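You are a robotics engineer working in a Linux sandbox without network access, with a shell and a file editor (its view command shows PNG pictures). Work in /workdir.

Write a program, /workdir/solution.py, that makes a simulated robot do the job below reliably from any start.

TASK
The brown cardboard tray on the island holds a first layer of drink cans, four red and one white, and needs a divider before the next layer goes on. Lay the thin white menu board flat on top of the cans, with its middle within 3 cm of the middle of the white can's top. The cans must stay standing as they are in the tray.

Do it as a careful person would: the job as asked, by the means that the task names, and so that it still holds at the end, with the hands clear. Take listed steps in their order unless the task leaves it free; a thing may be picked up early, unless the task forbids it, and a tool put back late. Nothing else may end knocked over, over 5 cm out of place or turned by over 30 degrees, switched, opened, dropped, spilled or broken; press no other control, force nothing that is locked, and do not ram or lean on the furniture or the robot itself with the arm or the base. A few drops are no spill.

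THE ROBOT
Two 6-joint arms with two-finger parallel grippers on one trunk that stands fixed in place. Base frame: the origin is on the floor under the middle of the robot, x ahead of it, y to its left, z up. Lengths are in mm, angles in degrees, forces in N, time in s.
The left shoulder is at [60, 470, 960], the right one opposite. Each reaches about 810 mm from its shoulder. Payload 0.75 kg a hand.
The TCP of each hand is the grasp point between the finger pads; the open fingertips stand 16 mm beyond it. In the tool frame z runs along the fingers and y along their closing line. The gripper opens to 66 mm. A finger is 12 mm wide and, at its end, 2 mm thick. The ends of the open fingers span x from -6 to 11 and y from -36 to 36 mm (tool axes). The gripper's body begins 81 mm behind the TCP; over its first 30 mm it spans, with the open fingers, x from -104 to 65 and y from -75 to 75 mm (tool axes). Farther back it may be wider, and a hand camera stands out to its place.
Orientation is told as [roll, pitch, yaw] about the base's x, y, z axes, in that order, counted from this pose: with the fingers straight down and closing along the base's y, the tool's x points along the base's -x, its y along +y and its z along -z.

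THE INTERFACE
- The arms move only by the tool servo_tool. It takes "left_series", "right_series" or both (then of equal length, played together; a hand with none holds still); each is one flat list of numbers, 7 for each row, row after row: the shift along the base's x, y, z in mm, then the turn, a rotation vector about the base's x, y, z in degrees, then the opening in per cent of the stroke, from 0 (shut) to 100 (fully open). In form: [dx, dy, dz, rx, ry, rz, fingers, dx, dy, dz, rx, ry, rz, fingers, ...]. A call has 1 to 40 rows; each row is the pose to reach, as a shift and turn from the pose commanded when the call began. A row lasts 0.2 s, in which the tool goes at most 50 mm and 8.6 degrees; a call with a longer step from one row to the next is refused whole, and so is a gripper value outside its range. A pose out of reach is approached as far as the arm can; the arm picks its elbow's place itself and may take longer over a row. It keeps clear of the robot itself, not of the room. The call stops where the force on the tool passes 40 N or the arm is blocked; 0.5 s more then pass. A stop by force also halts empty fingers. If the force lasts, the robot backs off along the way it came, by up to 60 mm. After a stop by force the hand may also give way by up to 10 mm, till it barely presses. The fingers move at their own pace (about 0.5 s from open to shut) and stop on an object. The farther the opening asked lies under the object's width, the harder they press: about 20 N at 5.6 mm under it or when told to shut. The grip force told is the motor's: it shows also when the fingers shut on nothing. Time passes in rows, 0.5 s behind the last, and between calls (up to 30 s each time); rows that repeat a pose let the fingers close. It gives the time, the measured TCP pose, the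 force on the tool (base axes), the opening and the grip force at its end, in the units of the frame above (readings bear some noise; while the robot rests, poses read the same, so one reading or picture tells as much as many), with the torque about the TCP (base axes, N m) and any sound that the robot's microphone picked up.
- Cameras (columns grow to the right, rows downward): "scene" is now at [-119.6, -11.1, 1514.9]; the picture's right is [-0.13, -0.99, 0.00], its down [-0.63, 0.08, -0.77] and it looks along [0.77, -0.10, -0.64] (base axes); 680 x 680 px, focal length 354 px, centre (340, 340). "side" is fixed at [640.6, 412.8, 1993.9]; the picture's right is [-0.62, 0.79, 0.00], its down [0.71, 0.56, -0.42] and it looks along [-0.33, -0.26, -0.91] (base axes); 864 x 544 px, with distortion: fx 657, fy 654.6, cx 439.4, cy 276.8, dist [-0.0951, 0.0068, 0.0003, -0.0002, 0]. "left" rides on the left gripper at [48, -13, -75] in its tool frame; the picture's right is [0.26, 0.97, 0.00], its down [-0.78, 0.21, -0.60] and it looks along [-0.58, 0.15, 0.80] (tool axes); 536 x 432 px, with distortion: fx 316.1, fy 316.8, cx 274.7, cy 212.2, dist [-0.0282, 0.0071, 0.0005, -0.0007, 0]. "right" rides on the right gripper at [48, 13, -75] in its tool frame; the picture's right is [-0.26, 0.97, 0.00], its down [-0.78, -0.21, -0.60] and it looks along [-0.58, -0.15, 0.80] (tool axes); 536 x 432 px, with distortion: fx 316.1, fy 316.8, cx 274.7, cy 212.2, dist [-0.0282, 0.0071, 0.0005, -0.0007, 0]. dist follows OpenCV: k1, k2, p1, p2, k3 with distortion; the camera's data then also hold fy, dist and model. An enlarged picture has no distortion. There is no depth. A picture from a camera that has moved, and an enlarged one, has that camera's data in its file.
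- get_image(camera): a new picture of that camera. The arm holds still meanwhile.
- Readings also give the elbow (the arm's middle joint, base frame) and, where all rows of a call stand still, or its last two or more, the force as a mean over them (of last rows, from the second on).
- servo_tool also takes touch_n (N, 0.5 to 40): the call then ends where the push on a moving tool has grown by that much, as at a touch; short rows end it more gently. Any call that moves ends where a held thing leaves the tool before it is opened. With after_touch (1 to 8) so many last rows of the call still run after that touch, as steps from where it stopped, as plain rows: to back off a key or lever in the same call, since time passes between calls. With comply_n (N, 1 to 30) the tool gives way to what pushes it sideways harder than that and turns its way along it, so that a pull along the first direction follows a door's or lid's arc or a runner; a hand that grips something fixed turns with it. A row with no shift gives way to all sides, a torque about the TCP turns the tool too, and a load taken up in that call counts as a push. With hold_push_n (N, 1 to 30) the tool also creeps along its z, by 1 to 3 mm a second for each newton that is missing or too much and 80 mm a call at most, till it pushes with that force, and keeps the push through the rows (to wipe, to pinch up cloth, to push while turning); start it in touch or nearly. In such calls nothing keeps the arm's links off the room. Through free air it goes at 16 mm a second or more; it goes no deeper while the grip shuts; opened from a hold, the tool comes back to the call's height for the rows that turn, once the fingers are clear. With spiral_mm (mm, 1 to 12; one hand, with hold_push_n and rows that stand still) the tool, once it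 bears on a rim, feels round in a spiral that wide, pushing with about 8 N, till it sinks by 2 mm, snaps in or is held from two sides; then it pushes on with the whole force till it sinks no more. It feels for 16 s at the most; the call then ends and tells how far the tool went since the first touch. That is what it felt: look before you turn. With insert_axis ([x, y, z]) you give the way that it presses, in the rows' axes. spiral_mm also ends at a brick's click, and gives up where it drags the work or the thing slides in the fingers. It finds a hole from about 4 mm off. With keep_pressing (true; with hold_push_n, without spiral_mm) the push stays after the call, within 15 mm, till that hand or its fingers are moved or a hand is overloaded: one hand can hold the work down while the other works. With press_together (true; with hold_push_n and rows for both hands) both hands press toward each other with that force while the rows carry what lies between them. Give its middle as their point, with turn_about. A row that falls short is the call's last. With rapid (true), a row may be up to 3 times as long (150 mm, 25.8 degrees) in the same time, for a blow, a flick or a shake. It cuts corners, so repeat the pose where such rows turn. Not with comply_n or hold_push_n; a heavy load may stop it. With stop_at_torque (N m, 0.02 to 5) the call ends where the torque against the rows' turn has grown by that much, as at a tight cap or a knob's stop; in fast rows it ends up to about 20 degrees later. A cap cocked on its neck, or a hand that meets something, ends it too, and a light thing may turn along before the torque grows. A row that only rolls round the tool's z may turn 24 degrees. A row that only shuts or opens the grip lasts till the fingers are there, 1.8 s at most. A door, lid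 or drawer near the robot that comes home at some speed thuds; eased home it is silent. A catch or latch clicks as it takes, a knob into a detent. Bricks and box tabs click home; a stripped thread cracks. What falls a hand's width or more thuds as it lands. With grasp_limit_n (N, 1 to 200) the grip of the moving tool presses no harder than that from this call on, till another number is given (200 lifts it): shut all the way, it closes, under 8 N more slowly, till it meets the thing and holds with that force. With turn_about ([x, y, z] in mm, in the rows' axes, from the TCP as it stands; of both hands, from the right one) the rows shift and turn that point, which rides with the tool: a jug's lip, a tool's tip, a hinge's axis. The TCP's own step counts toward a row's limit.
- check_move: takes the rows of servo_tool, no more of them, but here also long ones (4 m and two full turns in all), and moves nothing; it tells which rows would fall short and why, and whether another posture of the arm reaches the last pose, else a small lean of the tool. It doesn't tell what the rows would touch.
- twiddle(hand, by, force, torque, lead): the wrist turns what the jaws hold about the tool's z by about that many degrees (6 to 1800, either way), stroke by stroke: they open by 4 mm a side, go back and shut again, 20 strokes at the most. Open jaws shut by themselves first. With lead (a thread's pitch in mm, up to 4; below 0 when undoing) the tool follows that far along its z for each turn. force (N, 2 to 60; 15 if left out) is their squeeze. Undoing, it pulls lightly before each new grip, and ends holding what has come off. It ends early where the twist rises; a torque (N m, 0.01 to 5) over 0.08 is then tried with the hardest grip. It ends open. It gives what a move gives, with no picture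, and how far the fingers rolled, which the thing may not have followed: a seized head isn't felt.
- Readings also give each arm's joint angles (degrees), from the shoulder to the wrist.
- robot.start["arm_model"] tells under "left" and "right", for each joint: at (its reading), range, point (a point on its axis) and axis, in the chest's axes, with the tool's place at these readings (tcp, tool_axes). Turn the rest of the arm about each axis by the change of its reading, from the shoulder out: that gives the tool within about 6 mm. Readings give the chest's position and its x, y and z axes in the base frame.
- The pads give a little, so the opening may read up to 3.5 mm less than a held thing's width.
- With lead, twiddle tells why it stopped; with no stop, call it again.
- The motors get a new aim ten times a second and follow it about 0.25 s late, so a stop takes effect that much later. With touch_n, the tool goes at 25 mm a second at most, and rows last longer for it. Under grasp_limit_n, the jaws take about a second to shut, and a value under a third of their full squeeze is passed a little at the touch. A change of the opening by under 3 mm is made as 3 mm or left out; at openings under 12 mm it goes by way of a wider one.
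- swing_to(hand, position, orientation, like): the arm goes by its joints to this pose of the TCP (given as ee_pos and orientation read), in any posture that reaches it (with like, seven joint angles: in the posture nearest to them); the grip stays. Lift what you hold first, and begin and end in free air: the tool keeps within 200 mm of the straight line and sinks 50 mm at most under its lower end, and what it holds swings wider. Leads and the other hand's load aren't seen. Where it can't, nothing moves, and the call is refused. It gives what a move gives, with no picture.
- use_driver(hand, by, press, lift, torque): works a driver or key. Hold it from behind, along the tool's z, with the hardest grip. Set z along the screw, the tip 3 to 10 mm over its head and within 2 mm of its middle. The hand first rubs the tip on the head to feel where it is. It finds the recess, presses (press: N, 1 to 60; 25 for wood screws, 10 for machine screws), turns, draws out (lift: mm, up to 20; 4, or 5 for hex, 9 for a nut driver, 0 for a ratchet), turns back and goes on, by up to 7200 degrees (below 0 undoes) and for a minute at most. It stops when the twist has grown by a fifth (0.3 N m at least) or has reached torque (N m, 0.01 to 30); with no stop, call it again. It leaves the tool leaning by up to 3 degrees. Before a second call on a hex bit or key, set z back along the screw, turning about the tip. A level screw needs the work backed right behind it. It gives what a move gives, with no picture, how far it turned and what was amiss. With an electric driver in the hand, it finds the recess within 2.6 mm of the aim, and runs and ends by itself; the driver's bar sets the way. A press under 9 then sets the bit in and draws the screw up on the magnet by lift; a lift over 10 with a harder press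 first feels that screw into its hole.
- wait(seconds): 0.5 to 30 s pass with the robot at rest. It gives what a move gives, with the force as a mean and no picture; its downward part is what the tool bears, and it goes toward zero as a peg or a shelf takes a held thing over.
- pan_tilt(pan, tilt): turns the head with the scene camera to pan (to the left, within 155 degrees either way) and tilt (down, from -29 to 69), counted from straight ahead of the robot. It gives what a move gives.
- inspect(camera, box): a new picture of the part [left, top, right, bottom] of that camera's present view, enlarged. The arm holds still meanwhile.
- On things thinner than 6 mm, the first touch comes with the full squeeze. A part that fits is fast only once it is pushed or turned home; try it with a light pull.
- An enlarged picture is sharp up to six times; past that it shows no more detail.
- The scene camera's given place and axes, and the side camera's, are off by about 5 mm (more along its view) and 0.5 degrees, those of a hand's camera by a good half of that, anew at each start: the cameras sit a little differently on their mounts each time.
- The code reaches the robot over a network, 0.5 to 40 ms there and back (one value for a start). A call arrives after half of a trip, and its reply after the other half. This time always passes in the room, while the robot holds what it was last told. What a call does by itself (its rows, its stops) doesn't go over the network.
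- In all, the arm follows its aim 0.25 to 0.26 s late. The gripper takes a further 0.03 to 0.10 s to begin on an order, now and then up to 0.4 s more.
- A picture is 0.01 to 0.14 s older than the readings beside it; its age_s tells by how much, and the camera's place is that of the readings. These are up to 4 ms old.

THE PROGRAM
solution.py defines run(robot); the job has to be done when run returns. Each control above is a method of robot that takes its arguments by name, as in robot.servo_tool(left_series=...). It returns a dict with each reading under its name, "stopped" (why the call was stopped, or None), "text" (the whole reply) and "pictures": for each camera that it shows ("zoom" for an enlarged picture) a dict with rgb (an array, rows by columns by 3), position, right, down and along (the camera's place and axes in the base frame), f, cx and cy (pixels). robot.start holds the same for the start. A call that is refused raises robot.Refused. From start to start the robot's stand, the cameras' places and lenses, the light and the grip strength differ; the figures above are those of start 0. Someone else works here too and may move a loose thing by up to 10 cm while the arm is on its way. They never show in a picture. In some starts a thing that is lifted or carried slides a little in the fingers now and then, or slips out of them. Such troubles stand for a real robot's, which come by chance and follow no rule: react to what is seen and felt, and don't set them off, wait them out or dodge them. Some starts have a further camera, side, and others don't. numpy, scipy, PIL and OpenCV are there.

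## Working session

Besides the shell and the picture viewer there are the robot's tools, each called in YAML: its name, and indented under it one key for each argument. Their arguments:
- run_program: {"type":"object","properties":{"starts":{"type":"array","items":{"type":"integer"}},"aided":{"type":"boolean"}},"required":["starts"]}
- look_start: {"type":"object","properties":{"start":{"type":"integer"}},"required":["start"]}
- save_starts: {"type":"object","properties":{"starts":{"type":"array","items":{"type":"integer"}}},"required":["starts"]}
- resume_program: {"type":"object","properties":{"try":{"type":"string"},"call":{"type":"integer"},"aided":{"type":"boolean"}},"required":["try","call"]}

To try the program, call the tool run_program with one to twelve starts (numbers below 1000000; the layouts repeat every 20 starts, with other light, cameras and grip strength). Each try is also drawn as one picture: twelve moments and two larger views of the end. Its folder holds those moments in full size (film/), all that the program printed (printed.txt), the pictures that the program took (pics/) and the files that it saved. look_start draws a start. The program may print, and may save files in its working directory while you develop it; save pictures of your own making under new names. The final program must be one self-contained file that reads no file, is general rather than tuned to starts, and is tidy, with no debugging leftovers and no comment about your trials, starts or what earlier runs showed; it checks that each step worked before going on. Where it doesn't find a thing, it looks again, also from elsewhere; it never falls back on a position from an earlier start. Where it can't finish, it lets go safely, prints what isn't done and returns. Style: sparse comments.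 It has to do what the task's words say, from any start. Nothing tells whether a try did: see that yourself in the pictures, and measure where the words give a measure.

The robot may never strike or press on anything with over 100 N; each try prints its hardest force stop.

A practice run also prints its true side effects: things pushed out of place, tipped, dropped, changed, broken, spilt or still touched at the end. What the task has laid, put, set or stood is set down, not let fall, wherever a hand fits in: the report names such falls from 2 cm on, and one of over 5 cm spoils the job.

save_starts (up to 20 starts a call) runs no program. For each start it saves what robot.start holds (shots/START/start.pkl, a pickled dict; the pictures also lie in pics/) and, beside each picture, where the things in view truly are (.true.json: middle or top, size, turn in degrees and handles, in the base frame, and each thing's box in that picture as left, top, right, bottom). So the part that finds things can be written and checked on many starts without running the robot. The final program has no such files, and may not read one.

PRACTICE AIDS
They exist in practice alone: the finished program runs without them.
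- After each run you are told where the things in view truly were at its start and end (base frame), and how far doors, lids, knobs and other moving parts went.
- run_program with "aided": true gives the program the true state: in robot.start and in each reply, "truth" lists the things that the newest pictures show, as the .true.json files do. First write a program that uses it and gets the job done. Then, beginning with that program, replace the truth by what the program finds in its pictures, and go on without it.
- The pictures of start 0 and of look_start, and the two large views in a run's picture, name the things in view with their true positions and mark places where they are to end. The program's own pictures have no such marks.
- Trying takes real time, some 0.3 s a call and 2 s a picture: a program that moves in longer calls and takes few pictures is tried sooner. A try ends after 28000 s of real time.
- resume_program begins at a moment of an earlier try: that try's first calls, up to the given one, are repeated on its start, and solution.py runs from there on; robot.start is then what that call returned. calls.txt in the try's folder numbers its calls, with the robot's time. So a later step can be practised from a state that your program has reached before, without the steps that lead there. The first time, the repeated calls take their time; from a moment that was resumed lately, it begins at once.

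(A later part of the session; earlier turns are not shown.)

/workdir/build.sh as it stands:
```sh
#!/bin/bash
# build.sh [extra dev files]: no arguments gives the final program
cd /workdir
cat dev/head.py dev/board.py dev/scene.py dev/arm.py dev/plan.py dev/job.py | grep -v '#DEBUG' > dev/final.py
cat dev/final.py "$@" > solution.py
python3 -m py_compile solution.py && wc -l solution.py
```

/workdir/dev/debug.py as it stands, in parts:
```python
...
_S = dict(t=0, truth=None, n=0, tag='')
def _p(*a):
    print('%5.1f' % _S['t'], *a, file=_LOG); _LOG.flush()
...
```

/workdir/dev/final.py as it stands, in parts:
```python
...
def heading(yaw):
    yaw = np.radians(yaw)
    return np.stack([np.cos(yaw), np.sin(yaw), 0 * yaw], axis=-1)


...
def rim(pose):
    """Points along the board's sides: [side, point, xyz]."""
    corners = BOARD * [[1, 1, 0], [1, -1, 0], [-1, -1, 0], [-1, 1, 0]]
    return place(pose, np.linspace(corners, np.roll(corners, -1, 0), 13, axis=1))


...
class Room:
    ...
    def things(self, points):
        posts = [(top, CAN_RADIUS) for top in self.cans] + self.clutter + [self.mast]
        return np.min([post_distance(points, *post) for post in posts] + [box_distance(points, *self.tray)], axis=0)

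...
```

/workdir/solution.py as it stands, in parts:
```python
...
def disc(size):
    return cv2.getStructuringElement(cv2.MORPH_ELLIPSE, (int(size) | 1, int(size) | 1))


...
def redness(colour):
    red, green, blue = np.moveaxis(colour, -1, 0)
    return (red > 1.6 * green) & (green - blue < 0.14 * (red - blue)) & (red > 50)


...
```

```bash
cd /workdir && for s in 20 24; do echo == $s; cat runs/012_start$s/printed.txt | tail -12 | cut -c1-300; awk '/carry/{f=1} f' runs/012_start$s/log.txt | cut -c1-200 | head -36; done
```

```text
== 20
Looking again: the right arm was stopped: test: left the tool.
The board lies flat on the cans, 4 mm from the white can's middle.
 52.1 carry (right <[ 530.  -168.  1060.5] y-11.8 t0.0>)
 53.6    #32 right 4 [297.5  50.4 962.3] F [ -0.2  -2.2 -10.7] w 3.0  
 53.6 look -> <[400.5  85.4 961.9] y-0.0 t2.5> 0.1s [([409.0, 84.0, 950.0], 0.0, 3)]
 56.8    #34 right 13 [ 297.7   55.2 1112.9] F [-0.1  0.5 -9.7] w 3.0  
 56.8 look -> <[ 397.4   95.5 1113.1] y0.6 t0.5> 0.1s [([406.0, 94.0, 1102.0], 1.0, 0)]
 59.3    #36 right 9 [ 346.3  -38.8 1117.3] F [ 2.  18.3 -3.4] w 3.0  
 61.4    #37 right 6 [ 346.5  -39.9 1118.6] F [ 3.  11.3 -4. ] w 65.8  
 63.1    #38 right 4 [ 346.5  -40.1 1119. ] F [ 1.8 10.9 -3.6] w 0.0  
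 64.6    #39 right 5 [ 346.6  -40.1 1119.3] F [ 3.  10.6 -3.1] w 0.0  
 64.6 let_go (right)
 66.5    #40 right 5 [ 346.6  -40.4 1119.6] F [ 2.2 11.6 -2.7] w 54.0  
 66.5 PRINT Looking again: the right arm was stopped: test: left the tool.
 66.5 park ()
 74.7    #41 right 38 [ 243.3 -491.  1224.1] F [ 3.2  0.8 -8. ] w 54.0  
 74.7 look -> <[438.8  24.2 970.9] y90.5 t26.9> 0.4s [([446.0, 22.0, 960.0], 0.0, 27)]
 74.7 cans True [ 530.  -168.  1058.5]
 74.7 find_clutter -> (([ 454.4  339.6 1134.9] 73.2) ([1309.3 -916.4 1155.2] 71.4) ([ 164.7  586.4 1002.5] 32.1) ([ 388.3  569.9 1026.1] 24.1) ([ 2652.2 -2345.9  1032.7] 81.6) ([ 857.3  -52.  1016.8] 
 74.7 take (right <[336.1 -19.1 992.5] y27.5 t103.0> <[438.8  24.2 970.9] y90.5 t26.9>)
 84.2    #44 right 40 [ 260.3  -57.3 1006. ] F [-1.3  1.8  6.1] w 66.0  
 84.9    #45 right 1 [ 263.3  -57.4 1011.5] F [ -0.9 -10.3   0.1] w 66.0  
 85.6    #46 right 1 [ 263.5  -56.3 1013.5] F [ 1.1 -4.  -6.3] w 66.0  
 85.6 look -> <[438.7  24.3 971.1] y90.4 t27.0> 0.1s [([446.0, 22.0, 960.0], 0.0, 27)]
 88.1    #48 right 9 [333.6 -18.1 991.2] F [ -5.5 -13.    1.1] w 66.0  
 88.8    #49 right 1 [336.1 -16.4 991.9] F [-2.3 -5.7 -4.4] w 66.0  
 89.5    #50 right 1 [337.7 -18.3 994.9] F [ 1.7  3.4 -8.1] w 66.0  
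 91.4    #51 right 5 [337.9 -18.2 996.4] F [ 0.6  6.6 -1.5] w 3.0  
 91.4 look -> <[438.9  25.3 973.5] y89.3 t28.0> 0.1s [([446.0, 24.0, 963.0], 0.0, 28)]
 91.4 fingertip -> [ 346.8  -18.6 1002. ] 0.0s 
 91.4 carry (right <[ 530.  -168.  1060.5] y-12.0 t0.0>)
 92.8    #53 right 4 [ 339.4  -17.  1024.5] F [  0.   -0.6 -11.3] w 3.0  
 92.8 look -> <[ 439.1   26.7 1000.5] y88.7 t28.5> 0.1s [([447.0, 25.0, 989.0], 0.0, 28)]
 96.1    #55 right 12 [ 340.2  -21.8 1113.8] F [ 1.5  3.1 -7.6] w 3.0  
 96.1 look -> <[ 440.7   28.5 1117.8] y-1.1 t0.2> 0.1s [([449.0, 27.0, 1106.0], -1.0, 0)]
100.1    #57 right 17 [ 420.7 -197.7 1114.4] F [ 8.8 12.9 -2.5] w 3.0  
100.1 look -> <[ 528.2 -168.  1121. ] y-11.6 t1.2> 0.1s [([537.0, -170.0, 1110.0], -11.0, 1)]
100.1 cans_stayed -> True 0.0s 
== 24
Looking again: the right arm was stopped: test: left the tool.
The board lies flat on the cans, 4 mm from the white can's middle.
 50.0 carry (right <[ 542.  -159.  1044.8] y-15.4 t0.0>)
 51.5    #29 right 4 [304.5  54.  949.5] F [  1.1  17.2 -10.2] w 3.0  
 51.5 look -> <[410.4  89.3 937.4] y0.6 t3.6> 0.1s [([411.0, 81.0, 940.0], 0.0, 4)]
 54.8    #31 right 13 [ 306.8   57.3 1101.9] F [-1.3  1.5 -9.3] w 3.0  
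 54.8 look -> <[ 412.9   94.9 1093.8] y1.2 t0.6> 0.1s [([413.0, 87.0, 1097.0], 0.0, 0)]
 56.7    #33 right 6 [ 338.9   -3.9 1106.7] F [ 3.1 17.8 -2.8] w 3.0  
 58.8    #34 right 6 [ 339.1   -5.4 1108.3] F [ 1.9 15.2 -3.2] w 65.7  
 60.6    #35 right 4 [ 339.1   -5.4 1109.1] F [ 1.4 11.  -3.2] w 0.0  
 62.1    #36 right 5 [ 339.2   -5.6 1109.4] F [ 0.4 10.4 -3.3] w 0.0  
 62.1 let_go (right)
 64.0    #37 right 5 [ 339.2   -5.6 1109.3] F [ 1.6  9.1 -5.8] w 54.5  
 65.0    #38 right 2 [ 326.1  -13.2 1116.7] F [ 4.8 17.  -3.4] w 54.5  
 66.1    #39 right 3 [ 305.9  -14.4 1110.3] F [ 4.3 17.2 -3.2] w 54.5  
 67.4    #40 right 4 [ 281.2  -21.8 1111.6] F [ 3.4 16.3 -2.8] w 54.5  
 68.8    #41 right 4 [ 256.9  -28.5 1111. ] F [ 2.1 17.2 -2.9] w 54.5  
 68.8 PRINT Looking again: the right arm was stopped: test: left the tool.
 68.8 park ()
 77.0    #42 right 38 [ 234.9 -485.9 1221. ] F [ -6.3   2.2 -12.2] w 54.5  
 77.0 look -> <[436.7  70.6 918.6] y5.9 t0.2> 0.3s [([437.0, 62.0, 922.0], 5.0, 0)]
 77.0 cans True [ 542.  -159.  1042.8]
 77.0 find_clutter -> (([ 457.7  347.8 1117.5] 72.7) ([1327.5 -866.4 1146.1] 59.7) ([ 164.4  588.3 1000. ] 24.1) ([ 387.3  586.1 1011.7] 24.3) ([ 294.8  587.1 1007.8] 24.3) ([866.3 -37.  999.9] 23.0) 
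 77.0 take (left <[317.6  93.9 919. ] y-14.1 t90.2> <[436.7  70.6 918.6] y5.9 t0.2>)
 86.4    #45 left 40 [209.7 112.6 953. ] F [-2.4 -3.4  5.4] w 65.8  
 87.3    #46 left 2 [234.8 114.4 919.6] F [-1.3 -2.9  4.5] w 65.8  
 88.0    #47 left 1 [236.1 114.3 919.9] F [ -2.5 -10.1 -10.1] w 65.8  
 88.0 look -> <[436.7  70.6 918.6] y5.9 t0.2> 0.1s [([437.0, 62.0, 922.0], 5.0, 0)]
 90.5    #49 left 9 [316.4  94.2 920. ] F [-3.3 10.4  5. ] w 65.8  
 92.4    #50 left 5 [317.   92.5 920.5] F [-2.7  6.8  5.1] w 3.1  
 92.4 look -> <[436.9  70.3 919.8] y6.0 t0.6> 0.1s [([438.0, 62.0, 923.0], 5.0, 1)]
 92.4 fingertip -> [317.8  83.4 922.7] 0.0s 
 94.5    #52 left 5 [317.3  92.3 920.1] F [-1.9  6.2  3.8] w 66.0  
 95.4    #53 left 2 [331.9 100.9 919.3] F [  1.2 -10.8 -11.2] w 66.0  
 96.2    #54 left 1 [332.9  99.6 923. ] F [  0.9  -6.  -10.1] w 66.0  
 98.1    #55 left 5 [333.   99.5 923.3] F [-0.4 -3.6 -2.1] w 3.0  
 98.1 look -> <[437.1  70.2 920. ] y6.0 t0.7> 0.1s [([438.0, 61.0, 923.0], 5.0, 0)]
 98.1 fingertip -> [333.9  90.5 925.2] 0.0s 
```

View /workdir/runs/012_start24/film.png

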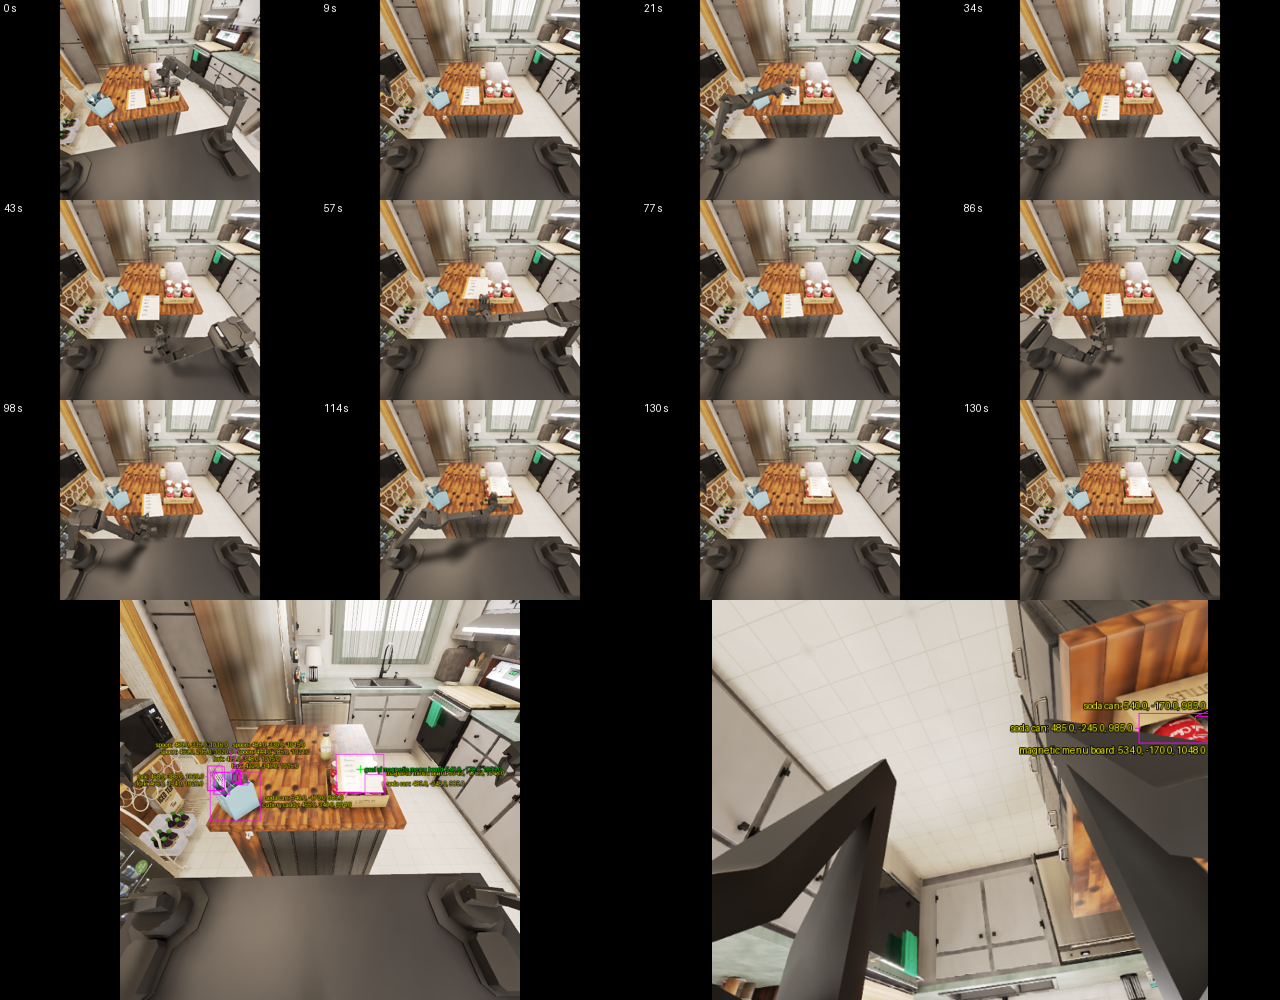

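```bash
cd /workdir && ./build.sh && ls runs/011_start120/pics | head -8 && cat dev/data.py dev/t6.py && python3 - <<'E'
import glob, json, numpy as np, cv2
from PIL import Image
import importlib.util
sp=importlib.util.spec_from_file_location('s','/workdir/solution.py'); s=importlib.util.module_from_spec(sp); sp.loader.exec_module(s)
out=[]
for d in sorted(glob.glob('runs/01*')):
    fs=sorted(glob.glob(d+'/pics/*zoom*.png'))[:1]
    for f in fs:
        rgb=np.array(Image.open(f))[...,:3]
        sm=cv2.GaussianBlur(rgb.astype(np.float32),(0,0),0.9)
        red=cv2.morphologyEx(s.redness(sm).astype(np.uint8),cv2.MORPH_OPEN,s.disc(5))
        out.append((rgb.shape[0],int(red.sum())))
print(out)
E
python3 -m pyflakes solution.py 2>&1 | head; awk 'length>120' solution.py | wc -l
```

```text
957 solution.py
000_left.json
000_left.png
000_right.json
000_right.png
000_scene.json
000_scene.png
000_side.json
000_side.png
import pickle,glob,numpy as np
def views(pat='runs/00[78]_start*'):
    for d in sorted(glob.glob('/workdir/'+pat)):
        for f in sorted(glob.glob(d+'/v*.pkl')):
            tag,p,T,q,pos,rot,w=pickle.load(open(f,'rb'))
            yield d.split('/')[-1],tag,p,T,q,pos,rot,w
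import json,cv2
def pic(f):
    p=json.load(open(f.replace('.png','.json')));p['rgb']=cv2.imread(f)[...,::-1].copy();return p
import sys,time;sys.path.insert(0,'/workdir/dev')
from data import *
exec(open('/workdir/dev/head.py').read()+open('/workdir/dev/board.py').read())
np.set_printoptions(precision=1,suppress=True,linewidth=160)
import re
n=0;bad=[];wrong=[];first=0;T=0
for d in sorted(glob.glob('/workdir/runs/'+sys.argv[1])):
    looks=[l for l in open(d+'/log.txt') if ' look -> ' in l]
    for f,l in zip(sorted(glob.glob(d+'/pics/*_zoom.png')),looks):
        t=time.time();F=BoardFinder(View(pic(f)));b=F.find();T+=time.time()-t;n+=1
        name=f.split('/')[-3]+'/'+f.split('/')[-1][:3]
        if b is None: bad.append(name);continue
        first+=len(F.log)==1
        m=re.search(r'<\[(.*?)\]',l)
        if m and np.linalg.norm(np.array(m.group(1).split(),float)-b.pos)>4: wrong.append((name,np.array(m.group(1).split(),float)-b.pos))
print(n,'first',first,'t',T/n,'none',len(bad),' '.join(x[4:].replace('start','') for x in bad),'\nwrong',wrong)
[(680, 6059), (680, 5688), (680, 6538), (680, 6291), (680, 5715), (680, 5734), (680, 6361), (680, 5536), (680, 6332), (680, 6265), (680, 7283), (680, 6143), (680, 7180), (680, 5450), (680, 5779), (680, 5648), (680, 5347), (680, 6174), (680, 5676), (680, 5291), (680, 6056), (680, 6296), (680, 4719), (680, 5657)]
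python3.13: No module named pyflakes
16
```

```bash
cd /workdir && cat > dev/moved.py <<'E'


_plan_slide = plan_slide
def plan_slide(room, arms, board, sidestep=True):
    if 'moved' not in _S:
        rng = np.random.default_rng(int(abs(arms[0].robot.start['pictures']['scene']['f']) * 10) + int(board.pos[0] * 7))
        _S['moved'] = True
        for _ in range(200):
            shift = heading(rng.uniform(-100, 170)) * rng.uniform(70, 100)
            if min(room.things(rim(board) + p * shift).min() for p in np.linspace(0, 1, 9)) > 4:
                _p('PRINT moved by', shift)
                return shift
    return _plan_slide(room, arms, board, sidestep)
E
./build.sh dev/debug.py dev/moved.py
```

```text
1029 solution.py
```

run_program:
  starts: [27,28,29,30,31,32,33,34]

```text
start 27: the program ran to its end; ended at 105 s after 67 calls; force stops 0; side effects: none; picture: runs/013_start27/film.png
truly, at the start (base frame, mm): magnetic menu board middle [460.0, 130.0, 922.0], turned -90.0 degrees; soda can middle [440.0, -120.0, 985.0], turned -90.0 degrees; soda can middle [385.0, -45.0, 985.0], turned -90.0 degrees; soda can middle [385.0, -195.0, 985.0], turned -90.0 degrees; spoon middle [344.0, 335.0, 1021.0], turned -132.0 degrees; spoon middle [353.0, 345.0, 1020.0], turned -132.0 degrees; cardboard tray middle [440.0, -120.0, 955.0], turned -90.0 degrees; soda can middle [495.0, -45.0, 985.0], turned -90.0 degrees; spoon middle [384.0, 380.0, 1015.0], turned -132.0 degrees; soda can middle [495.0, -195.0, 985.0], turned -90.0 degrees; spoon middle [389.0, 385.0, 1016.0], turned -132.0 degrees; fork middle [322.0, 395.0, 1015.0], turned 48.0 degrees; fork middle [325.0, 399.0, 1015.0], turned 48.0 degrees; cutlery caddy middle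 [355.0, 390.0, 994.0], turned -42.0 degrees; fork middle [358.0, 436.0, 1020.0], turned 48.0 degrees; fork middle [366.0, 444.0, 1020.0], turned 47.0 degrees
truly, at the end (base frame, mm): magnetic menu board middle [442.0, -118.0, 1048.0], turned -120.0 degrees; soda can middle [440.0, -120.0, 985.0], turned -90.0 degrees; fork middle [325.0, 399.0, 1015.0], turned 48.0 degrees; fork middle [322.0, 395.0, 1015.0], turned 48.0 degrees; fork middle [358.0, 436.0, 1019.0], turned 48.0 degrees; fork middle [366.0, 444.0, 1020.0], turned 47.0 degrees; spoon middle [353.0, 345.0, 1020.0], turned -132.0 degrees; spoon middle [344.0, 335.0, 1021.0], turned -132.0 degrees; spoon middle [389.0, 385.0, 1016.0], turned -132.0 degrees; spoon middle [384.0, 380.0, 1015.0], turned -132.0 degrees; cutlery caddy middle [355.0, 390.0, 994.0], turned -42.0 degrees; soda can middle [385.0, -195.0, 985.0], turned -90.0 degrees
The board lies flat on the cans, 3 mm from the white can's middle.

start 28: the program ran to its end; ended at 120 s after 80 calls; force stops 0; side effects: none; picture: runs/013_start28/film.png
truly, at the start (base frame, mm): magnetic menu board middle [560.0, 80.0, 922.0], turned -90.0 degrees; soda can middle [540.0, -170.0, 985.0], turned -90.0 degrees; spoon middle [444.0, 285.0, 1021.0], turned -132.0 degrees; spoon middle [453.0, 294.0, 1020.0], turned -132.0 degrees; soda can middle [485.0, -95.0, 985.0], turned -90.0 degrees; soda can middle [485.0, -245.0, 985.0], turned -90.0 degrees; fork middle [422.0, 345.0, 1015.0], turned 48.0 degrees; fork middle [425.0, 348.0, 1015.0], turned 48.0 degrees; spoon middle [484.0, 330.0, 1015.0], turned -132.0 degrees; spoon middle [489.0, 335.0, 1016.0], turned -132.0 degrees; cutlery caddy middle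 [455.0, 340.0, 994.0], turned -42.0 degrees; cardboard tray middle [540.0, -170.0, 955.0], turned -90.0 degrees; fork middle [458.0, 386.0, 1020.0], turned 48.0 degrees; fork middle [466.0, 394.0, 1020.0], turned 47.0 degrees; soda can middle [595.0, -95.0, 985.0], turned -90.0 degrees; soda can middle [595.0, -245.0, 985.0], turned -90.0 degrees
truly, at the end (base frame, mm): magnetic menu board middle [540.0, -173.0, 1048.0], turned -106.0 degrees; soda can middle [540.0, -170.0, 985.0], turned -90.0 degrees; fork middle [422.0, 345.0, 1015.0], turned 48.0 degrees; fork middle [425.0, 348.0, 1015.0], turned 48.0 degrees; fork middle [458.0, 386.0, 1020.0], turned 48.0 degrees; fork middle [466.0, 394.0, 1020.0], turned 47.0 degrees; spoon middle [444.0, 285.0, 1021.0], turned -132.0 degrees; spoon middle [453.0, 295.0, 1020.0], turned -132.0 degrees; spoon middle [484.0, 330.0, 1015.0], turned -132.0 degrees; spoon middle [489.0, 335.0, 1016.0], turned -132.0 degrees; cutlery caddy middle [455.0, 340.0, 994.0], turned -42.0 degrees; soda can middle [485.0, -245.0, 985.0], turned -90.0 degrees
truly, parts that move: island top near drawer slides from 0 (shut) to 390 (open) mm: 0 at the start, 0 to 0 on the way, 0 at the end
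The board lies flat on the cans, 4 mm from the white can's middle.

start 29: the program ran to its end; ended at 109 s after 75 calls; force stops 0; side effects: none; picture: runs/013_start29/film.png
truly, at the start (base frame, mm): magnetic menu board middle [560.0, 180.0, 922.0], turned -90.0 degrees; soda can middle [540.0, -70.0, 985.0], turned -90.0 degrees; fork middle [458.0, 486.0, 1020.0], turned 48.0 degrees; fork middle [466.0, 494.0, 1020.0], turned 47.0 degrees; fork middle [425.0, 449.0, 1015.0], turned 48.0 degrees; fork middle [422.0, 445.0, 1015.0], turned 48.0 degrees; cutlery caddy middle [455.0, 440.0, 994.0], turned -42.0 degrees; spoon middle [489.0, 435.0, 1016.0], turned -132.0 degrees; spoon middle [484.0, 430.0, 1015.0], turned -132.0 degrees; spoon middle [452.0, 395.0, 1020.0], turned -132.0 degrees; spoon middle [444.0, 385.0, 1021.0], turned -132.0 degrees; soda can middle [485.0, -145.0, 985.0], turned -90.0 degrees
truly, at the end (base frame, mm): magnetic menu board middle [542.0, -70.0, 1048.0], turned -112.0 degrees; soda can middle [540.0, -70.0, 985.0], turned -90.0 degrees; fork middle [422.0, 445.0, 1015.0], turned 48.0 degrees; fork middle [425.0, 449.0, 1015.0], turned 48.0 degrees; spoon middle [444.0, 385.0, 1021.0], turned -132.0 degrees; spoon middle [452.0, 395.0, 1020.0], turned -132.0 degrees; fork middle [458.0, 486.0, 1020.0], turned 48.0 degrees; fork middle [466.0, 494.0, 1020.0], turned 47.0 degrees; spoon middle [484.0, 430.0, 1015.0], turned -132.0 degrees; spoon middle [489.0, 435.0, 1016.0], turned -132.0 degrees; cutlery caddy middle [455.0, 440.0, 994.0], turned -42.0 degrees
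truly, parts that move: island top near drawer slides from 0 (shut) to 390 (open) mm: 0 at the start, 0 to 0 on the way, 0 at the end
Looking again: the board did not follow the fingers.
The board lies flat on the cans, 1 mm from the white can's middle.

start 30: the program ran to its end; ended at 261 s after 116 calls; force stops 0; side effects: none; picture: runs/013_start30/film.png
truly, at the start (base frame, mm): magnetic menu board middle [510.0, 180.0, 922.0], turned -90.0 degrees; soda can middle [490.0, -70.0, 985.0], turned -90.0 degrees; soda can middle [435.0, -145.0, 985.0], turned -90.0 degrees; soda can middle [435.0, 5.0, 985.0], turned -90.0 degrees; spoon middle [394.0, 385.0, 1021.0], turned -132.0 degrees; cardboard tray middle [490.0, -70.0, 955.0], turned -90.0 degrees; spoon middle [403.0, 395.0, 1020.0], turned -132.0 degrees; soda can middle [545.0, -145.0, 985.0], turned -90.0 degrees; soda can middle [545.0, 5.0, 985.0], turned -90.0 degrees; spoon middle [434.0, 430.0, 1015.0], turned -132.0 degrees; fork middle [372.0, 445.0, 1015.0], turned 48.0 degrees; spoon middle [439.0, 435.0, 1016.0], turned -132.0 degrees; fork middle [375.0, 448.0, 1015.0], turned 48.0 degrees; cutlery caddy middle [405.0, 440.0, 994.0], turned -42.0 degrees; fork middle [408.0, 486.0, 1020.0], turned 48.0 degrees; fork middle [416.0, 494.0, 1020.0], turned 47.0 degrees
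truly, at the end (base frame, mm): magnetic menu board middle [362.0, 241.0, 922.0], turned -89.0 degrees; soda can middle [490.0, -70.0, 985.0], turned -90.0 degrees; fork middle [372.0, 445.0, 1015.0], turned 48.0 degrees; fork middle [375.0, 448.0, 1015.0], turned 48.0 degrees; spoon middle [394.0, 385.0, 1021.0], turned -132.0 degrees; fork middle [408.0, 486.0, 1020.0], turned 48.0 degrees; spoon middle [403.0, 395.0, 1020.0], turned -132.0 degrees; fork middle [416.0, 494.0, 1020.0], turned 47.0 degrees; spoon middle [434.0, 430.0, 1015.0], turned -132.0 degrees; spoon middle [439.0, 435.0, 1016.0], turned -132.0 degrees; cutlery caddy middle [405.0, 440.0, 994.0], turned -42.0 degrees
Looking again: the board did not follow the fingers.
Looking again: the left hand is held up.
Looking again: the left hand is held up.
Looking again: the left hand is held up.
Looking again: the left hand is held up.
Looking again: the left hand is held up.
Looking again: the left hand is held up.
Looking again: the left hand is held up.
Looking again: the left hand is held up.
Looking again: the left hand is held up.
Not done: the board does not lie centred on the cans, as every attempt failed.

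start 31: the program ran to its end; ended at 101 s after 62 calls; force stops 0; side effects: none; picture: runs/013_start31/film.png
truly, at the start (base frame, mm): magnetic menu board middle [460.0, 130.0, 922.0], turned -90.0 degrees; soda can middle [440.0, -120.0, 985.0], turned -90.0 degrees; soda can middle [385.0, -45.0, 985.0], turned -90.0 degrees; soda can middle [385.0, -195.0, 985.0], turned -90.0 degrees; spoon middle [344.0, 335.0, 1021.0], turned -132.0 degrees; spoon middle [353.0, 345.0, 1020.0], turned -132.0 degrees; cardboard tray middle [440.0, -120.0, 955.0], turned -90.0 degrees; soda can middle [495.0, -45.0, 985.0], turned -90.0 degrees; soda can middle [495.0, -195.0, 985.0], turned -90.0 degrees; spoon middle [384.0, 380.0, 1015.0], turned -132.0 degrees; spoon middle [389.0, 385.0, 1016.0], turned -132.0 degrees; fork middle [322.0, 395.0, 1015.0], turned 48.0 degrees; fork middle [325.0, 399.0, 1015.0], turned 48.0 degrees; cutlery caddy middle [355.0, 390.0, 994.0], turned -42.0 degrees; fork middle [358.0, 436.0, 1020.0], turned 48.0 degrees
truly, at the end (base frame, mm): magnetic menu board middle [439.0, -114.0, 1048.0], turned -82.0 degrees; soda can middle [440.0, -120.0, 985.0], turned -90.0 degrees; fork middle [358.0, 436.0, 1020.0], turned 48.0 degrees; fork middle [325.0, 399.0, 1015.0], turned 48.0 degrees; fork middle [322.0, 395.0, 1015.0], turned 48.0 degrees; fork middle [366.0, 444.0, 1020.0], turned 47.0 degrees; spoon middle [353.0, 345.0, 1020.0], turned -132.0 degrees; spoon middle [344.0, 335.0, 1021.0], turned -132.0 degrees; spoon middle [389.0, 385.0, 1016.0], turned -132.0 degrees; spoon middle [384.0, 380.0, 1015.0], turned -132.0 degrees; cutlery caddy middle [355.0, 390.0, 994.0], turned -42.0 degrees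; soda can middle [385.0, -195.0, 985.0], turned -90.0 degrees
Looking again: the board is not where it was.
The board lies flat on the cans, 6 mm from the white can's middle.

start 32: the program ran to its end; ended at 126 s after 81 calls; force stops 0; side effects: none; picture: runs/013_start32/film.png
truly, at the start (base frame, mm): magnetic menu board middle [510.0, 180.0, 922.0], turned -90.0 degrees; soda can middle [490.0, -70.0, 985.0], turned -90.0 degrees; soda can middle [435.0, -145.0, 985.0], turned -90.0 degrees; soda can middle [435.0, 5.0, 985.0], turned -90.0 degrees; spoon middle [394.0, 385.0, 1021.0], turned -132.0 degrees; cardboard tray middle [490.0, -70.0, 955.0], turned -90.0 degrees; spoon middle [434.0, 430.0, 1015.0], turned -132.0 degrees; spoon middle [439.0, 435.0, 1016.0], turned -132.0 degrees; fork middle [372.0, 445.0, 1015.0], turned 48.0 degrees; fork middle [375.0, 449.0, 1015.0], turned 48.0 degrees; soda can middle [545.0, -145.0, 985.0], turned -90.0 degrees; soda can middle [545.0, 5.0, 985.0], turned -90.0 degrees; cutlery caddy middle [405.0, 440.0, 994.0], turned -42.0 degrees; fork middle [408.0, 486.0, 1020.0], turned 48.0 degrees
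truly, at the end (base frame, mm): magnetic menu board middle [490.0, -64.0, 1048.0], turned -78.0 degrees; soda can middle [490.0, -70.0, 985.0], turned -90.0 degrees; fork middle [372.0, 445.0, 1015.0], turned 48.0 degrees; fork middle [375.0, 449.0, 1015.0], turned 48.0 degrees; spoon middle [394.0, 385.0, 1021.0], turned -132.0 degrees; spoon middle [402.0, 395.0, 1020.0], turned -132.0 degrees; fork middle [408.0, 486.0, 1020.0], turned 48.0 degrees; fork middle [416.0, 494.0, 1020.0], turned 47.0 degrees; spoon middle [434.0, 430.0, 1015.0], turned -132.0 degrees; spoon middle [439.0, 435.0, 1016.0], turned -132.0 degrees; cutlery caddy middle [405.0, 440.0, 994.0], turned -42.0 degrees
Looking again: the board did not follow the fingers.
The board lies flat on the cans, 7 mm from the white can's middle.

start 33: the program ran to its end; ended at 115 s after 73 calls; force stops 0; side effects: none; picture: runs/013_start33/film.png
truly, at the start (base frame, mm): magnetic menu board middle [460.0, 130.0, 922.0], turned -90.0 degrees; soda can middle [440.0, -120.0, 985.0], turned -90.0 degrees; soda can middle [385.0, -45.0, 985.0], turned -90.0 degrees; soda can middle [385.0, -195.0, 985.0], turned -90.0 degrees; spoon middle [344.0, 335.0, 1021.0], turned -132.0 degrees; spoon middle [353.0, 345.0, 1020.0], turned -132.0 degrees; cardboard tray middle [440.0, -120.0, 955.0], turned -90.0 degrees; soda can middle [495.0, -45.0, 985.0], turned -90.0 degrees; soda can middle [495.0, -195.0, 985.0], turned -90.0 degrees; spoon middle [384.0, 380.0, 1015.0], turned -132.0 degrees; spoon middle [389.0, 385.0, 1016.0], turned -132.0 degrees; fork middle [322.0, 395.0, 1015.0], turned 48.0 degrees; fork middle [325.0, 399.0, 1015.0], turned 48.0 degrees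; cutlery caddy middle [355.0, 390.0, 994.0], turned -42.0 degrees; fork middle [358.0, 436.0, 1020.0], turned 48.0 degrees
truly, at the end (base frame, mm): magnetic menu board middle [438.0, -115.0, 1048.0], turned -85.0 degrees; soda can middle [440.0, -120.0, 985.0], turned -90.0 degrees; fork middle [358.0, 436.0, 1019.0], turned 47.0 degrees; fork middle [325.0, 399.0, 1015.0], turned 48.0 degrees; fork middle [322.0, 395.0, 1015.0], turned 48.0 degrees; fork middle [366.0, 444.0, 1020.0], turned 47.0 degrees; spoon middle [353.0, 345.0, 1020.0], turned -132.0 degrees; spoon middle [344.0, 335.0, 1021.0], turned -132.0 degrees; spoon middle [389.0, 385.0, 1016.0], turned -132.0 degrees; spoon middle [384.0, 380.0, 1015.0], turned -132.0 degrees; cutlery caddy middle [355.0, 390.0, 994.0], turned -42.0 degrees; soda can middle [385.0, -195.0, 985.0], turned -90.0 degrees
The board lies flat on the cans, 5 mm from the white can's middle.

start 34: the program ran to its end; ended at 129 s after 74 calls; force stops 0; side effects: none; picture: runs/013_start34/film.png
truly, at the start (base frame, mm): magnetic menu board middle [460.0, 130.0, 922.0], turned -90.0 degrees; soda can middle [440.0, -120.0, 985.0], turned -90.0 degrees; soda can middle [385.0, -45.0, 985.0], turned -90.0 degrees; soda can middle [385.0, -195.0, 985.0], turned -90.0 degrees; spoon middle [344.0, 335.0, 1021.0], turned -132.0 degrees; spoon middle [353.0, 345.0, 1020.0], turned -132.0 degrees; cardboard tray middle [440.0, -120.0, 955.0], turned -90.0 degrees; soda can middle [495.0, -45.0, 985.0], turned -90.0 degrees; soda can middle [495.0, -195.0, 985.0], turned -90.0 degrees; spoon middle [384.0, 380.0, 1015.0], turned -132.0 degrees; spoon middle [389.0, 385.0, 1016.0],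 turned -132.0 degrees; fork middle [322.0, 395.0, 1015.0], turned 48.0 degrees; cutlery caddy middle [355.0, 390.0, 994.0], turned -42.0 degrees; fork middle [358.0, 436.0, 1020.0], turned 48.0 degrees
truly, at the end (base frame, mm): magnetic menu board middle [441.0, -115.0, 1048.0], turned -81.0 degrees; soda can middle [440.0, -120.0, 985.0], turned -90.0 degrees; fork middle [358.0, 436.0, 1020.0], turned 48.0 degrees; fork middle [322.0, 395.0, 1015.0], turned 48.0 degrees; spoon middle [353.0, 345.0, 1020.0], turned -132.0 degrees; spoon middle [344.0, 335.0, 1021.0], turned -132.0 degrees; spoon middle [389.0, 385.0, 1016.0], turned -132.0 degrees; spoon middle [384.0, 380.0, 1015.0], turned -132.0 degrees; cutlery caddy middle [355.0, 390.0, 994.0], turned -42.0 degrees; soda can middle [385.0, -195.0, 985.0], turned -90.0 degrees
Looking again: the board is not where it was.
The board lies flat on the cans, 5 mm from the white can's middle.
```

```bash
cd /workdir && cut -c1-170 runs/013_start30/log.txt | grep -v find_clutter | head -90
```

```text
  0.0 park ()
  4.4    #1 left 19 [ 241.   487.7 1213.7] F [ 7.5 -0.3 13. ] w 66.1  
  8.9    #2 right 20 [ 240.5 -487.2 1215.3] F [ 8.2  1.5 13.5] w 66.1  
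 10.1 look -> <[516.8 178.2 914.6] y-0.2 t0.6> 0.2s []
 10.1 find_edge -> ([306.  178.2 912.6] [ 1. -0. -0.]) 0.0s 
 10.1 cans True [ 498.5  -72.  1038.6]
 10.1 slide (<[516.8 178.2 914.6] y-0.2 t0.6>)
 10.1 PRINT moved by [84.8 50.8  0. ]
 10.1 plan_press -> (left [23] <[517.5 184.2 932.4] y-6.6 t150.0> 1.0) 0.2s 
 16.1    #6 left 23 [513.5 184.1 980.2] F [ 3.4 -3.8  6.8] w 0.0  
 16.1 look -> <[517.6 178.3 913.8] y-0.3 t0.3> 0.1s []
 16.1 touch_down (left <[517.5 184.2 932.4] y-6.6 t150.0>)
 17.6    #8 left 4 [517.9 185.9 954.6] F [ 3.9 -3.3  6.7] w 0.0  
 18.5    #9 left 2 [517.8 186.2 947.8] F [ 4.4 -2.9  6.9] w 0.0  
 19.6    #10 left 3 [518.9 185.7 943.4] F [ 5.3 -5.3  9.3] w 0.0  
 20.6    #11 left 2 [520.7 184.9 943.2] F [ 6.1 -6.4 14.1] w 0.0  
 21.7    #12 left 3 [521.5 184.7 943.4] F [ 6.5 -6.8 17.1] w 0.0  
 21.7 look -> <[519.8 176.8 914.1] y-0.3 t0.5> 0.1s []
 24.6    #14 left 11 [598.4 230.6 944. ] F [-17.6   5.6   7.9] w 0.0  
 24.6 look -> <[597.4 221.3 913. ] y-0.3 t0.4> 0.1s []
 25.4    #16 left 1 [604.  237.8 944. ] F [-19.    4.1   8. ] w 0.0  
 25.4 look -> <[601.8 228.1 913.5] y-0.3 t0.5> 0.1s []
 27.5    #18 left 7 [604.7 245.1 990.4] F [-1.   0.4 -8.6] w 0.0  
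 27.5 park ()
 33.1    #19 left 25 [ 240.7  485.4 1225.7] F [ 8.2 -1.5 12.9] w 0.0  
 33.1 look -> <[602.8 234.3 912.4] y0.1 t0.3> 0.1s []
 33.1 cans True [ 498.5  -72.  1038.6]
 33.1 slide (<[602.8 234.3 912.4] y0.1 t0.3>)
 33.1 plan_slide -> [-235.7    0.     0. ] 0.5s 
 33.1 plan_press -> (left [24] <[584.8 234.1 930.3] y1.1 t150.0> 1.0) 0.1s 
 39.6    #22 left 24 [582.  233.6 974.5] F [ 3.8 -2.5  6.3] w 0.0  
 39.6 look -> <[602.2 234.1 912.7] y0.1 t0.3> 0.1s []
 39.6 touch_down (left <[584.8 234.1 930.3] y1.1 t150.0>)
 40.9    #24 left 3 [585.6 234.7 952.8] F [ 3.1 -4.   6.7] w 0.0  
 42.0    #25 left 3 [586.3 234.8 946.8] F [ 5.3 -3.7  7.1] w 0.0  
 42.9    #26 left 2 [586.4 235.1 943.7] F [ 6.6 -5.1 11. ] w 0.0  
 44.0    #27 left 3 [588.6 234.9 943.2] F [10.9 -8.  15.1] w 0.0  
 45.2    #28 left 3 [589.7 234.5 943. ] F [ 9.4 -7.3 17.5] w 0.0  
 45.2 look -> <[605.4 234.9 907.3] y1.0 t2.8> 0.1s []
 51.3    #30 left 27 [351.1 236.3 942.6] F [11.1 -8.7  1.5] w 0.0  
 51.3 look -> None 0.8s []
 54.0    #32 left 7 [ 348.6  236.1 1002.5] F [  1.2   0.8 -10. ] w 0.0  
 54.0 PRINT Looking again: the board did not follow the fingers.
 54.0 park ()
 58.2    #33 left 18 [ 243.8  484.9 1214.2] F [ 8.4 -1.4 12. ] w 0.0  
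 58.2 look -> <[368.  239.6 914.2] y0.4 t0.6> 0.6s []
 58.2 cans True [ 498.5  -72.  1038.6]
 58.2 take (left <[263.7 274.5 913.8] y-19.6 t89.8> <[368.  239.6 914.2] y0.4 t0.6>)
 67.9    #36 left 40 [132.2 287.4 982. ] F [-4.9 -2.1  5.4] w 65.7  
 69.1    #37 left 4 [162.3 288.6 940.1] F [-5.8 -4.   3.7] w 65.7  
 70.1    #38 left 4 [162.5 288.4 939.6] F [-6.4 -3.5  4.4] w 65.7  
 70.8    #39 left 4 [162.7 288.5 939.5] F [-6.1 -4.7  0.9] w 65.7  
 71.5    #40 left 4 [162.8 288.7 939.5] F [-6.9 -3.3  2.2] w 65.7  
 71.5 let_go (left)
 71.5 PRINT Looking again: the left hand is held up.
 71.5 park ()
 80.2    #41 left 40 [ 254.9  433.2 1207.4] F [ 8.3 -3.4 12.1] w 65.7  
 81.5    #42 left 3 [ 237.6  485.6 1208.6] F [ 7.5 -2.5 12.3] w 65.7  
 81.5 look -> <[368.  239.6 914.2] y0.4 t0.6> 0.2s []
 81.5 cans True [ 498.5  -72.  1038.6]
 81.5 take (left <[263.7 274.5 913.8] y-19.6 t89.8> <[368.  239.6 914.2] y0.4 t0.6>)
 90.9    #45 left 40 [134.8 289.1 982.4] F [-6.4 -0.8  6.7] w 65.7  
 92.0    #46 left 4 [160.8 289.4 941.6] F [-6.9 -4.4  6.3] w 65.7  
 92.8    #47 left 4 [162.  290.6 941.1] F [-6.5 -4.6  6.1] w 65.7  
 93.5    #48 left 4 [162.2 290.7 940.9] F [-5.4 -3.2  6.2] w 65.7  
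 94.2    #49 left 4 [162.3 290.9 940.9] F [-5.6 -2.1  6.5] w 65.7  
 94.2 let_go (left)
 94.2 PRINT Looking again: the left hand is held up.
 94.2 park ()
102.9    #50 left 40 [ 253.6  431.9 1208.8] F [ 8.3 -2.8 10.9] w 65.7  
104.0    #51 left 3 [ 238.4  487.  1207.6] F [ 8.2 -1.6 12.9] w 65.7  
104.0 look -> <[368.  239.7 914.1] y0.4 t0.6> 0.1s []
104.0 cans True [ 498.5  -72.  1038.6]
104.0 take (left <[263.8 274.5 913.7] y-19.6 t89.8> <[368.  239.7 914.1] y0.4 t0.6>)
113.3    #54 left 40 [133.2 286.2 981.6] F [-5.5 -1.3  7.3] w 65.7  
114.4    #55 left 4 [163.  289.3 941. ] F [-6.3 -4.9  5.7] w 65.7  
115.2    #56 left 4 [163.5 289.1 940.8] F [-6.6 -3.3  5.7] w 65.7  
115.9    #57 left 4 [163.6 289.4 940.8] F [-5.7 -3.5  5.8] w 65.7  
116.6    #58 left 4 [163.7 289.5 940.7] F [-6.3 -3.1  6.2] w 65.7  
116.6 let_go (left)
116.6 PRINT Looking again: the left hand is held up.
116.6 park ()
125.3    #59 left 40 [ 253.3  432.7 1206.9] F [ 7.3 -3.1 13.4] w 65.7  
126.4    #60 left 3 [ 241.7  487.2 1209.1] F [ 8.9 -1.3 13.5] w 65.7  
126.4 look -> <[368.  239.6 914.2] y0.4 t0.6> 0.2s []
126.4 cans True [ 498.5  -72.  1038.6]
126.4 take (left <[263.8 274.5 913.8] y-19.6 t89.8> <[368.  239.6 914.2] y0.4 t0.6>)
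135.7    #63 left 40 [131.8 288.3 982.1] F [-5.4 -1.   6.3] w 65.7  
136.8    #64 left 4 [161.5 288.3 940.5] F [-7.  -4.6  5.5] w 65.7  
137.5    #65 left 4 [161.7 288.4 940.3] F [-6.2 -4.3  5.2] w 65.7  
```

```bash
cd /workdir && for s in 29 31 32 34; do echo == $s; cut -c1-170 runs/013_start$s/log.txt | grep -v find_clutter | grep -B14 -A4 'Looking again'; done
```

```text
== 29
 28.0 plan_press -> (left [22] <[500.9 253.1 931. ] y-0.8 t150.0> 1.0) 0.2s 
 34.1    #21 left 22 [498.5 253.4 980.4] F [-13.5   7.7  -3.4] w 0.0  
 34.1 look -> <[519.5 253.2 912.7] y-1.1 t0.3> 0.1s []
 34.1 touch_down (left <[500.9 253.1 931. ] y-0.8 t150.0>)
 35.6    #23 left 4 [501.2 253.6 954. ] F [ 1.8 -2.5  6.7] w 0.0  
 36.7    #24 left 3 [501.1 254.4 948.5] F [ 2.9 -0.9  6.6] w 0.0  
 37.7    #25 left 2 [501.2 254.  941.8] F [ 3.6 -2.4  7. ] w 0.0  
 38.8    #26 left 3 [501.  254.5 936.9] F [ 2.9 -2.8  6.6] w 0.0  
 39.8    #27 left 2 [502.8 253.9 936.7] F [ 1.  -1.5 11.5] w 0.0  
 40.9    #28 left 3 [504.5 253.4 936.3] F [ 1.4 -1.8 16.6] w 0.0  
 40.9 look -> <[523.  251.1 912.6] y-1.1 t0.3> 0.1s []
 44.2    #30 left 13 [396.  256.  936.2] F [12.1 -6.1  3.3] w 0.0  
 44.2 look -> None 0.6s []
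 46.9    #32 left 7 [392.5 256.3 991.5] F [ 0.6  1.2 -9. ] w 0.0  
 46.9 PRINT Looking again: the board did not follow the fingers.
 46.9 park ()
 51.1    #33 left 18 [ 243.7  483.5 1213.6] F [ 1.4 -1.3 -8.6] w 0.0  
 51.1 look -> <[411.4 253.4 914. ] y-1.5 t0.4> 0.3s []
 51.1 cans True [ 546.5  -70.5 1037.6]
== 31
  0.0 park ()
  4.4    #1 left 19 [ 240.9  488.5 1212.8] F [ 8.8  0.1 13.8] w 65.9  
  8.7    #2 right 19 [ 241.4 -488.1 1214. ] F [ 7.6  1.8 12.6] w 65.9  
  9.7 look -> <[466.6 116.  923.3] y-0.6 t0.1> 0.2s []
  9.7 find_edge -> ([256.  116.  921.3] [ 1. -0. -0.]) 0.0s 
  9.7 cans True [ 443.  -133.5 1047.3]
  9.7 slide (<[466.6 116.  923.3] y-0.6 t0.1>)
  9.7 PRINT moved by [-44.   71.5   0. ]
  9.7 plan_press -> (left [29] <[450.8 122.8 939.1] y9.3 t138.0> 1.0) 0.2s 
 16.9    #6 left 29 [448.6 121.2 986.4] F [ 12.2 -18.7   0.4] w 0.0  
 16.9 look -> None 1.0s []
 16.9 PRINT Looking again: the board is not where it was.
 16.9 park ()
 24.1    #8 left 28 [ 244.3  485.4 1219.6] F [ 9.3 -0.2 11.5] w 0.0  
 24.1 look -> <[466.6 116.1 923.3] y-0.6 t0.1> 0.1s []
 24.1 cans True [ 443.  -133.5 1047.3]
== 32
 31.8 cans True [ 501.5  -76.5 1036.4]
 31.8 slide (<[612.8 143.7 908.2] y-0.1 t0.6>)
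 31.8 plan_slide -> [-244.5   46.1    0. ] 0.5s 
 31.8 plan_press -> (left [26] <[596.1 149.7 926. ] y-30.9 t150.0> 1.0) 0.1s 
 38.6    #19 left 26 [594.4 150.8 969.1] F [-17.5  11.1  -1.8] w 0.0  
 38.6 look -> <[610.5 143.  910.1] y-0.1 t0.6> 0.1s []
 38.6 touch_down (left <[596.1 149.7 926. ] y-30.9 t150.0>)
 39.9    #21 left 3 [595.8 150.9 945.3] F [ 5.1 -2.1  5.4] w 0.0  
 41.0    #22 left 3 [596.7 150.1 943.6] F [ 6.9 -3.4  9.3] w 0.0  
 41.9    #23 left 2 [598.5 149.1 943.1] F [12.8 -8.3 15.2] w 0.0  
 41.9 look -> <[622.1 144.2 902.7] y0.0 t1.0> 0.1s []
 48.4    #25 left 29 [343.5 196.4 946.9] F [10.8 -9.7 -2.7] w 0.0  
 48.4 look -> None 0.8s []
 51.1    #27 left 7 [ 342.5  195.9 1011.1] F [ 3.2 -1.5 -8.5] w 0.0  
 51.1 PRINT Looking again: the board did not follow the fingers.
 51.1 park ()
 55.5    #28 left 19 [ 243.5  484.  1215.3] F [ 9. -1.  8.] w 0.0  
 55.5 look -> <[437.7 172.5 912.7] y0.3 t0.3> 0.2s []
 55.5 cans True [ 501.5  -76.5 1036.4]
== 34
 33.8 cans True [ 440.  -126.  1038.6]
 33.8 slide (<[540.7  94.4 915.1] y-0.6 t0.5>)
 33.8 plan_slide -> [-228.9   40.     0. ] 0.5s 
 33.8 plan_press -> (left [26] <[523.1  98.  932.9] y-13.4 t150.0> 1.0) 0.1s 
 40.8    #20 left 26 [523.4  98.3 977.2] F [ 3.6 -4.   5.4] w 0.0  
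 40.8 look -> <[540.3  94.4 915. ] y-0.6 t0.7> 0.1s []
 40.8 touch_down (left <[523.1  98.  932.9] y-13.4 t150.0>)
 42.2    #22 left 3 [522.   98.2 952.2] F [ 9.5 -8.8  4.2] w 0.0  
 43.1    #23 left 2 [521.7  98.7 946. ] F [-0.5  0.1  5.2] w 0.0  
 44.1    #24 left 2 [521.6  98.6 943.1] F [ 5.2 -6.   9.6] w 0.0  
 45.2    #25 left 3 [523.9  97.1 942.8] F [  8.4 -10.3  15. ] w 0.0  
 46.2    #26 left 2 [523.9  97.1 942.7] F [ 8.5 -9.7 16.3] w 0.0  
 46.2 look -> None 0.7s []
 48.9    #28 left 7 [522.5  98.7 991.1] F [-0.5  0.9 -8.7] w 0.0  
 48.9 PRINT Looking again: the board is not where it was.
 48.9 park ()
 54.5    #29 left 25 [ 240.1  483.7 1225.4] F [ 7.4 -1.2 11.2] w 0.0  
 54.5 look -> <[542.2  94.9 915. ] y-0.2 t0.4> 0.1s []
 54.5 cans True [ 440.  -126.  1038.6]
```

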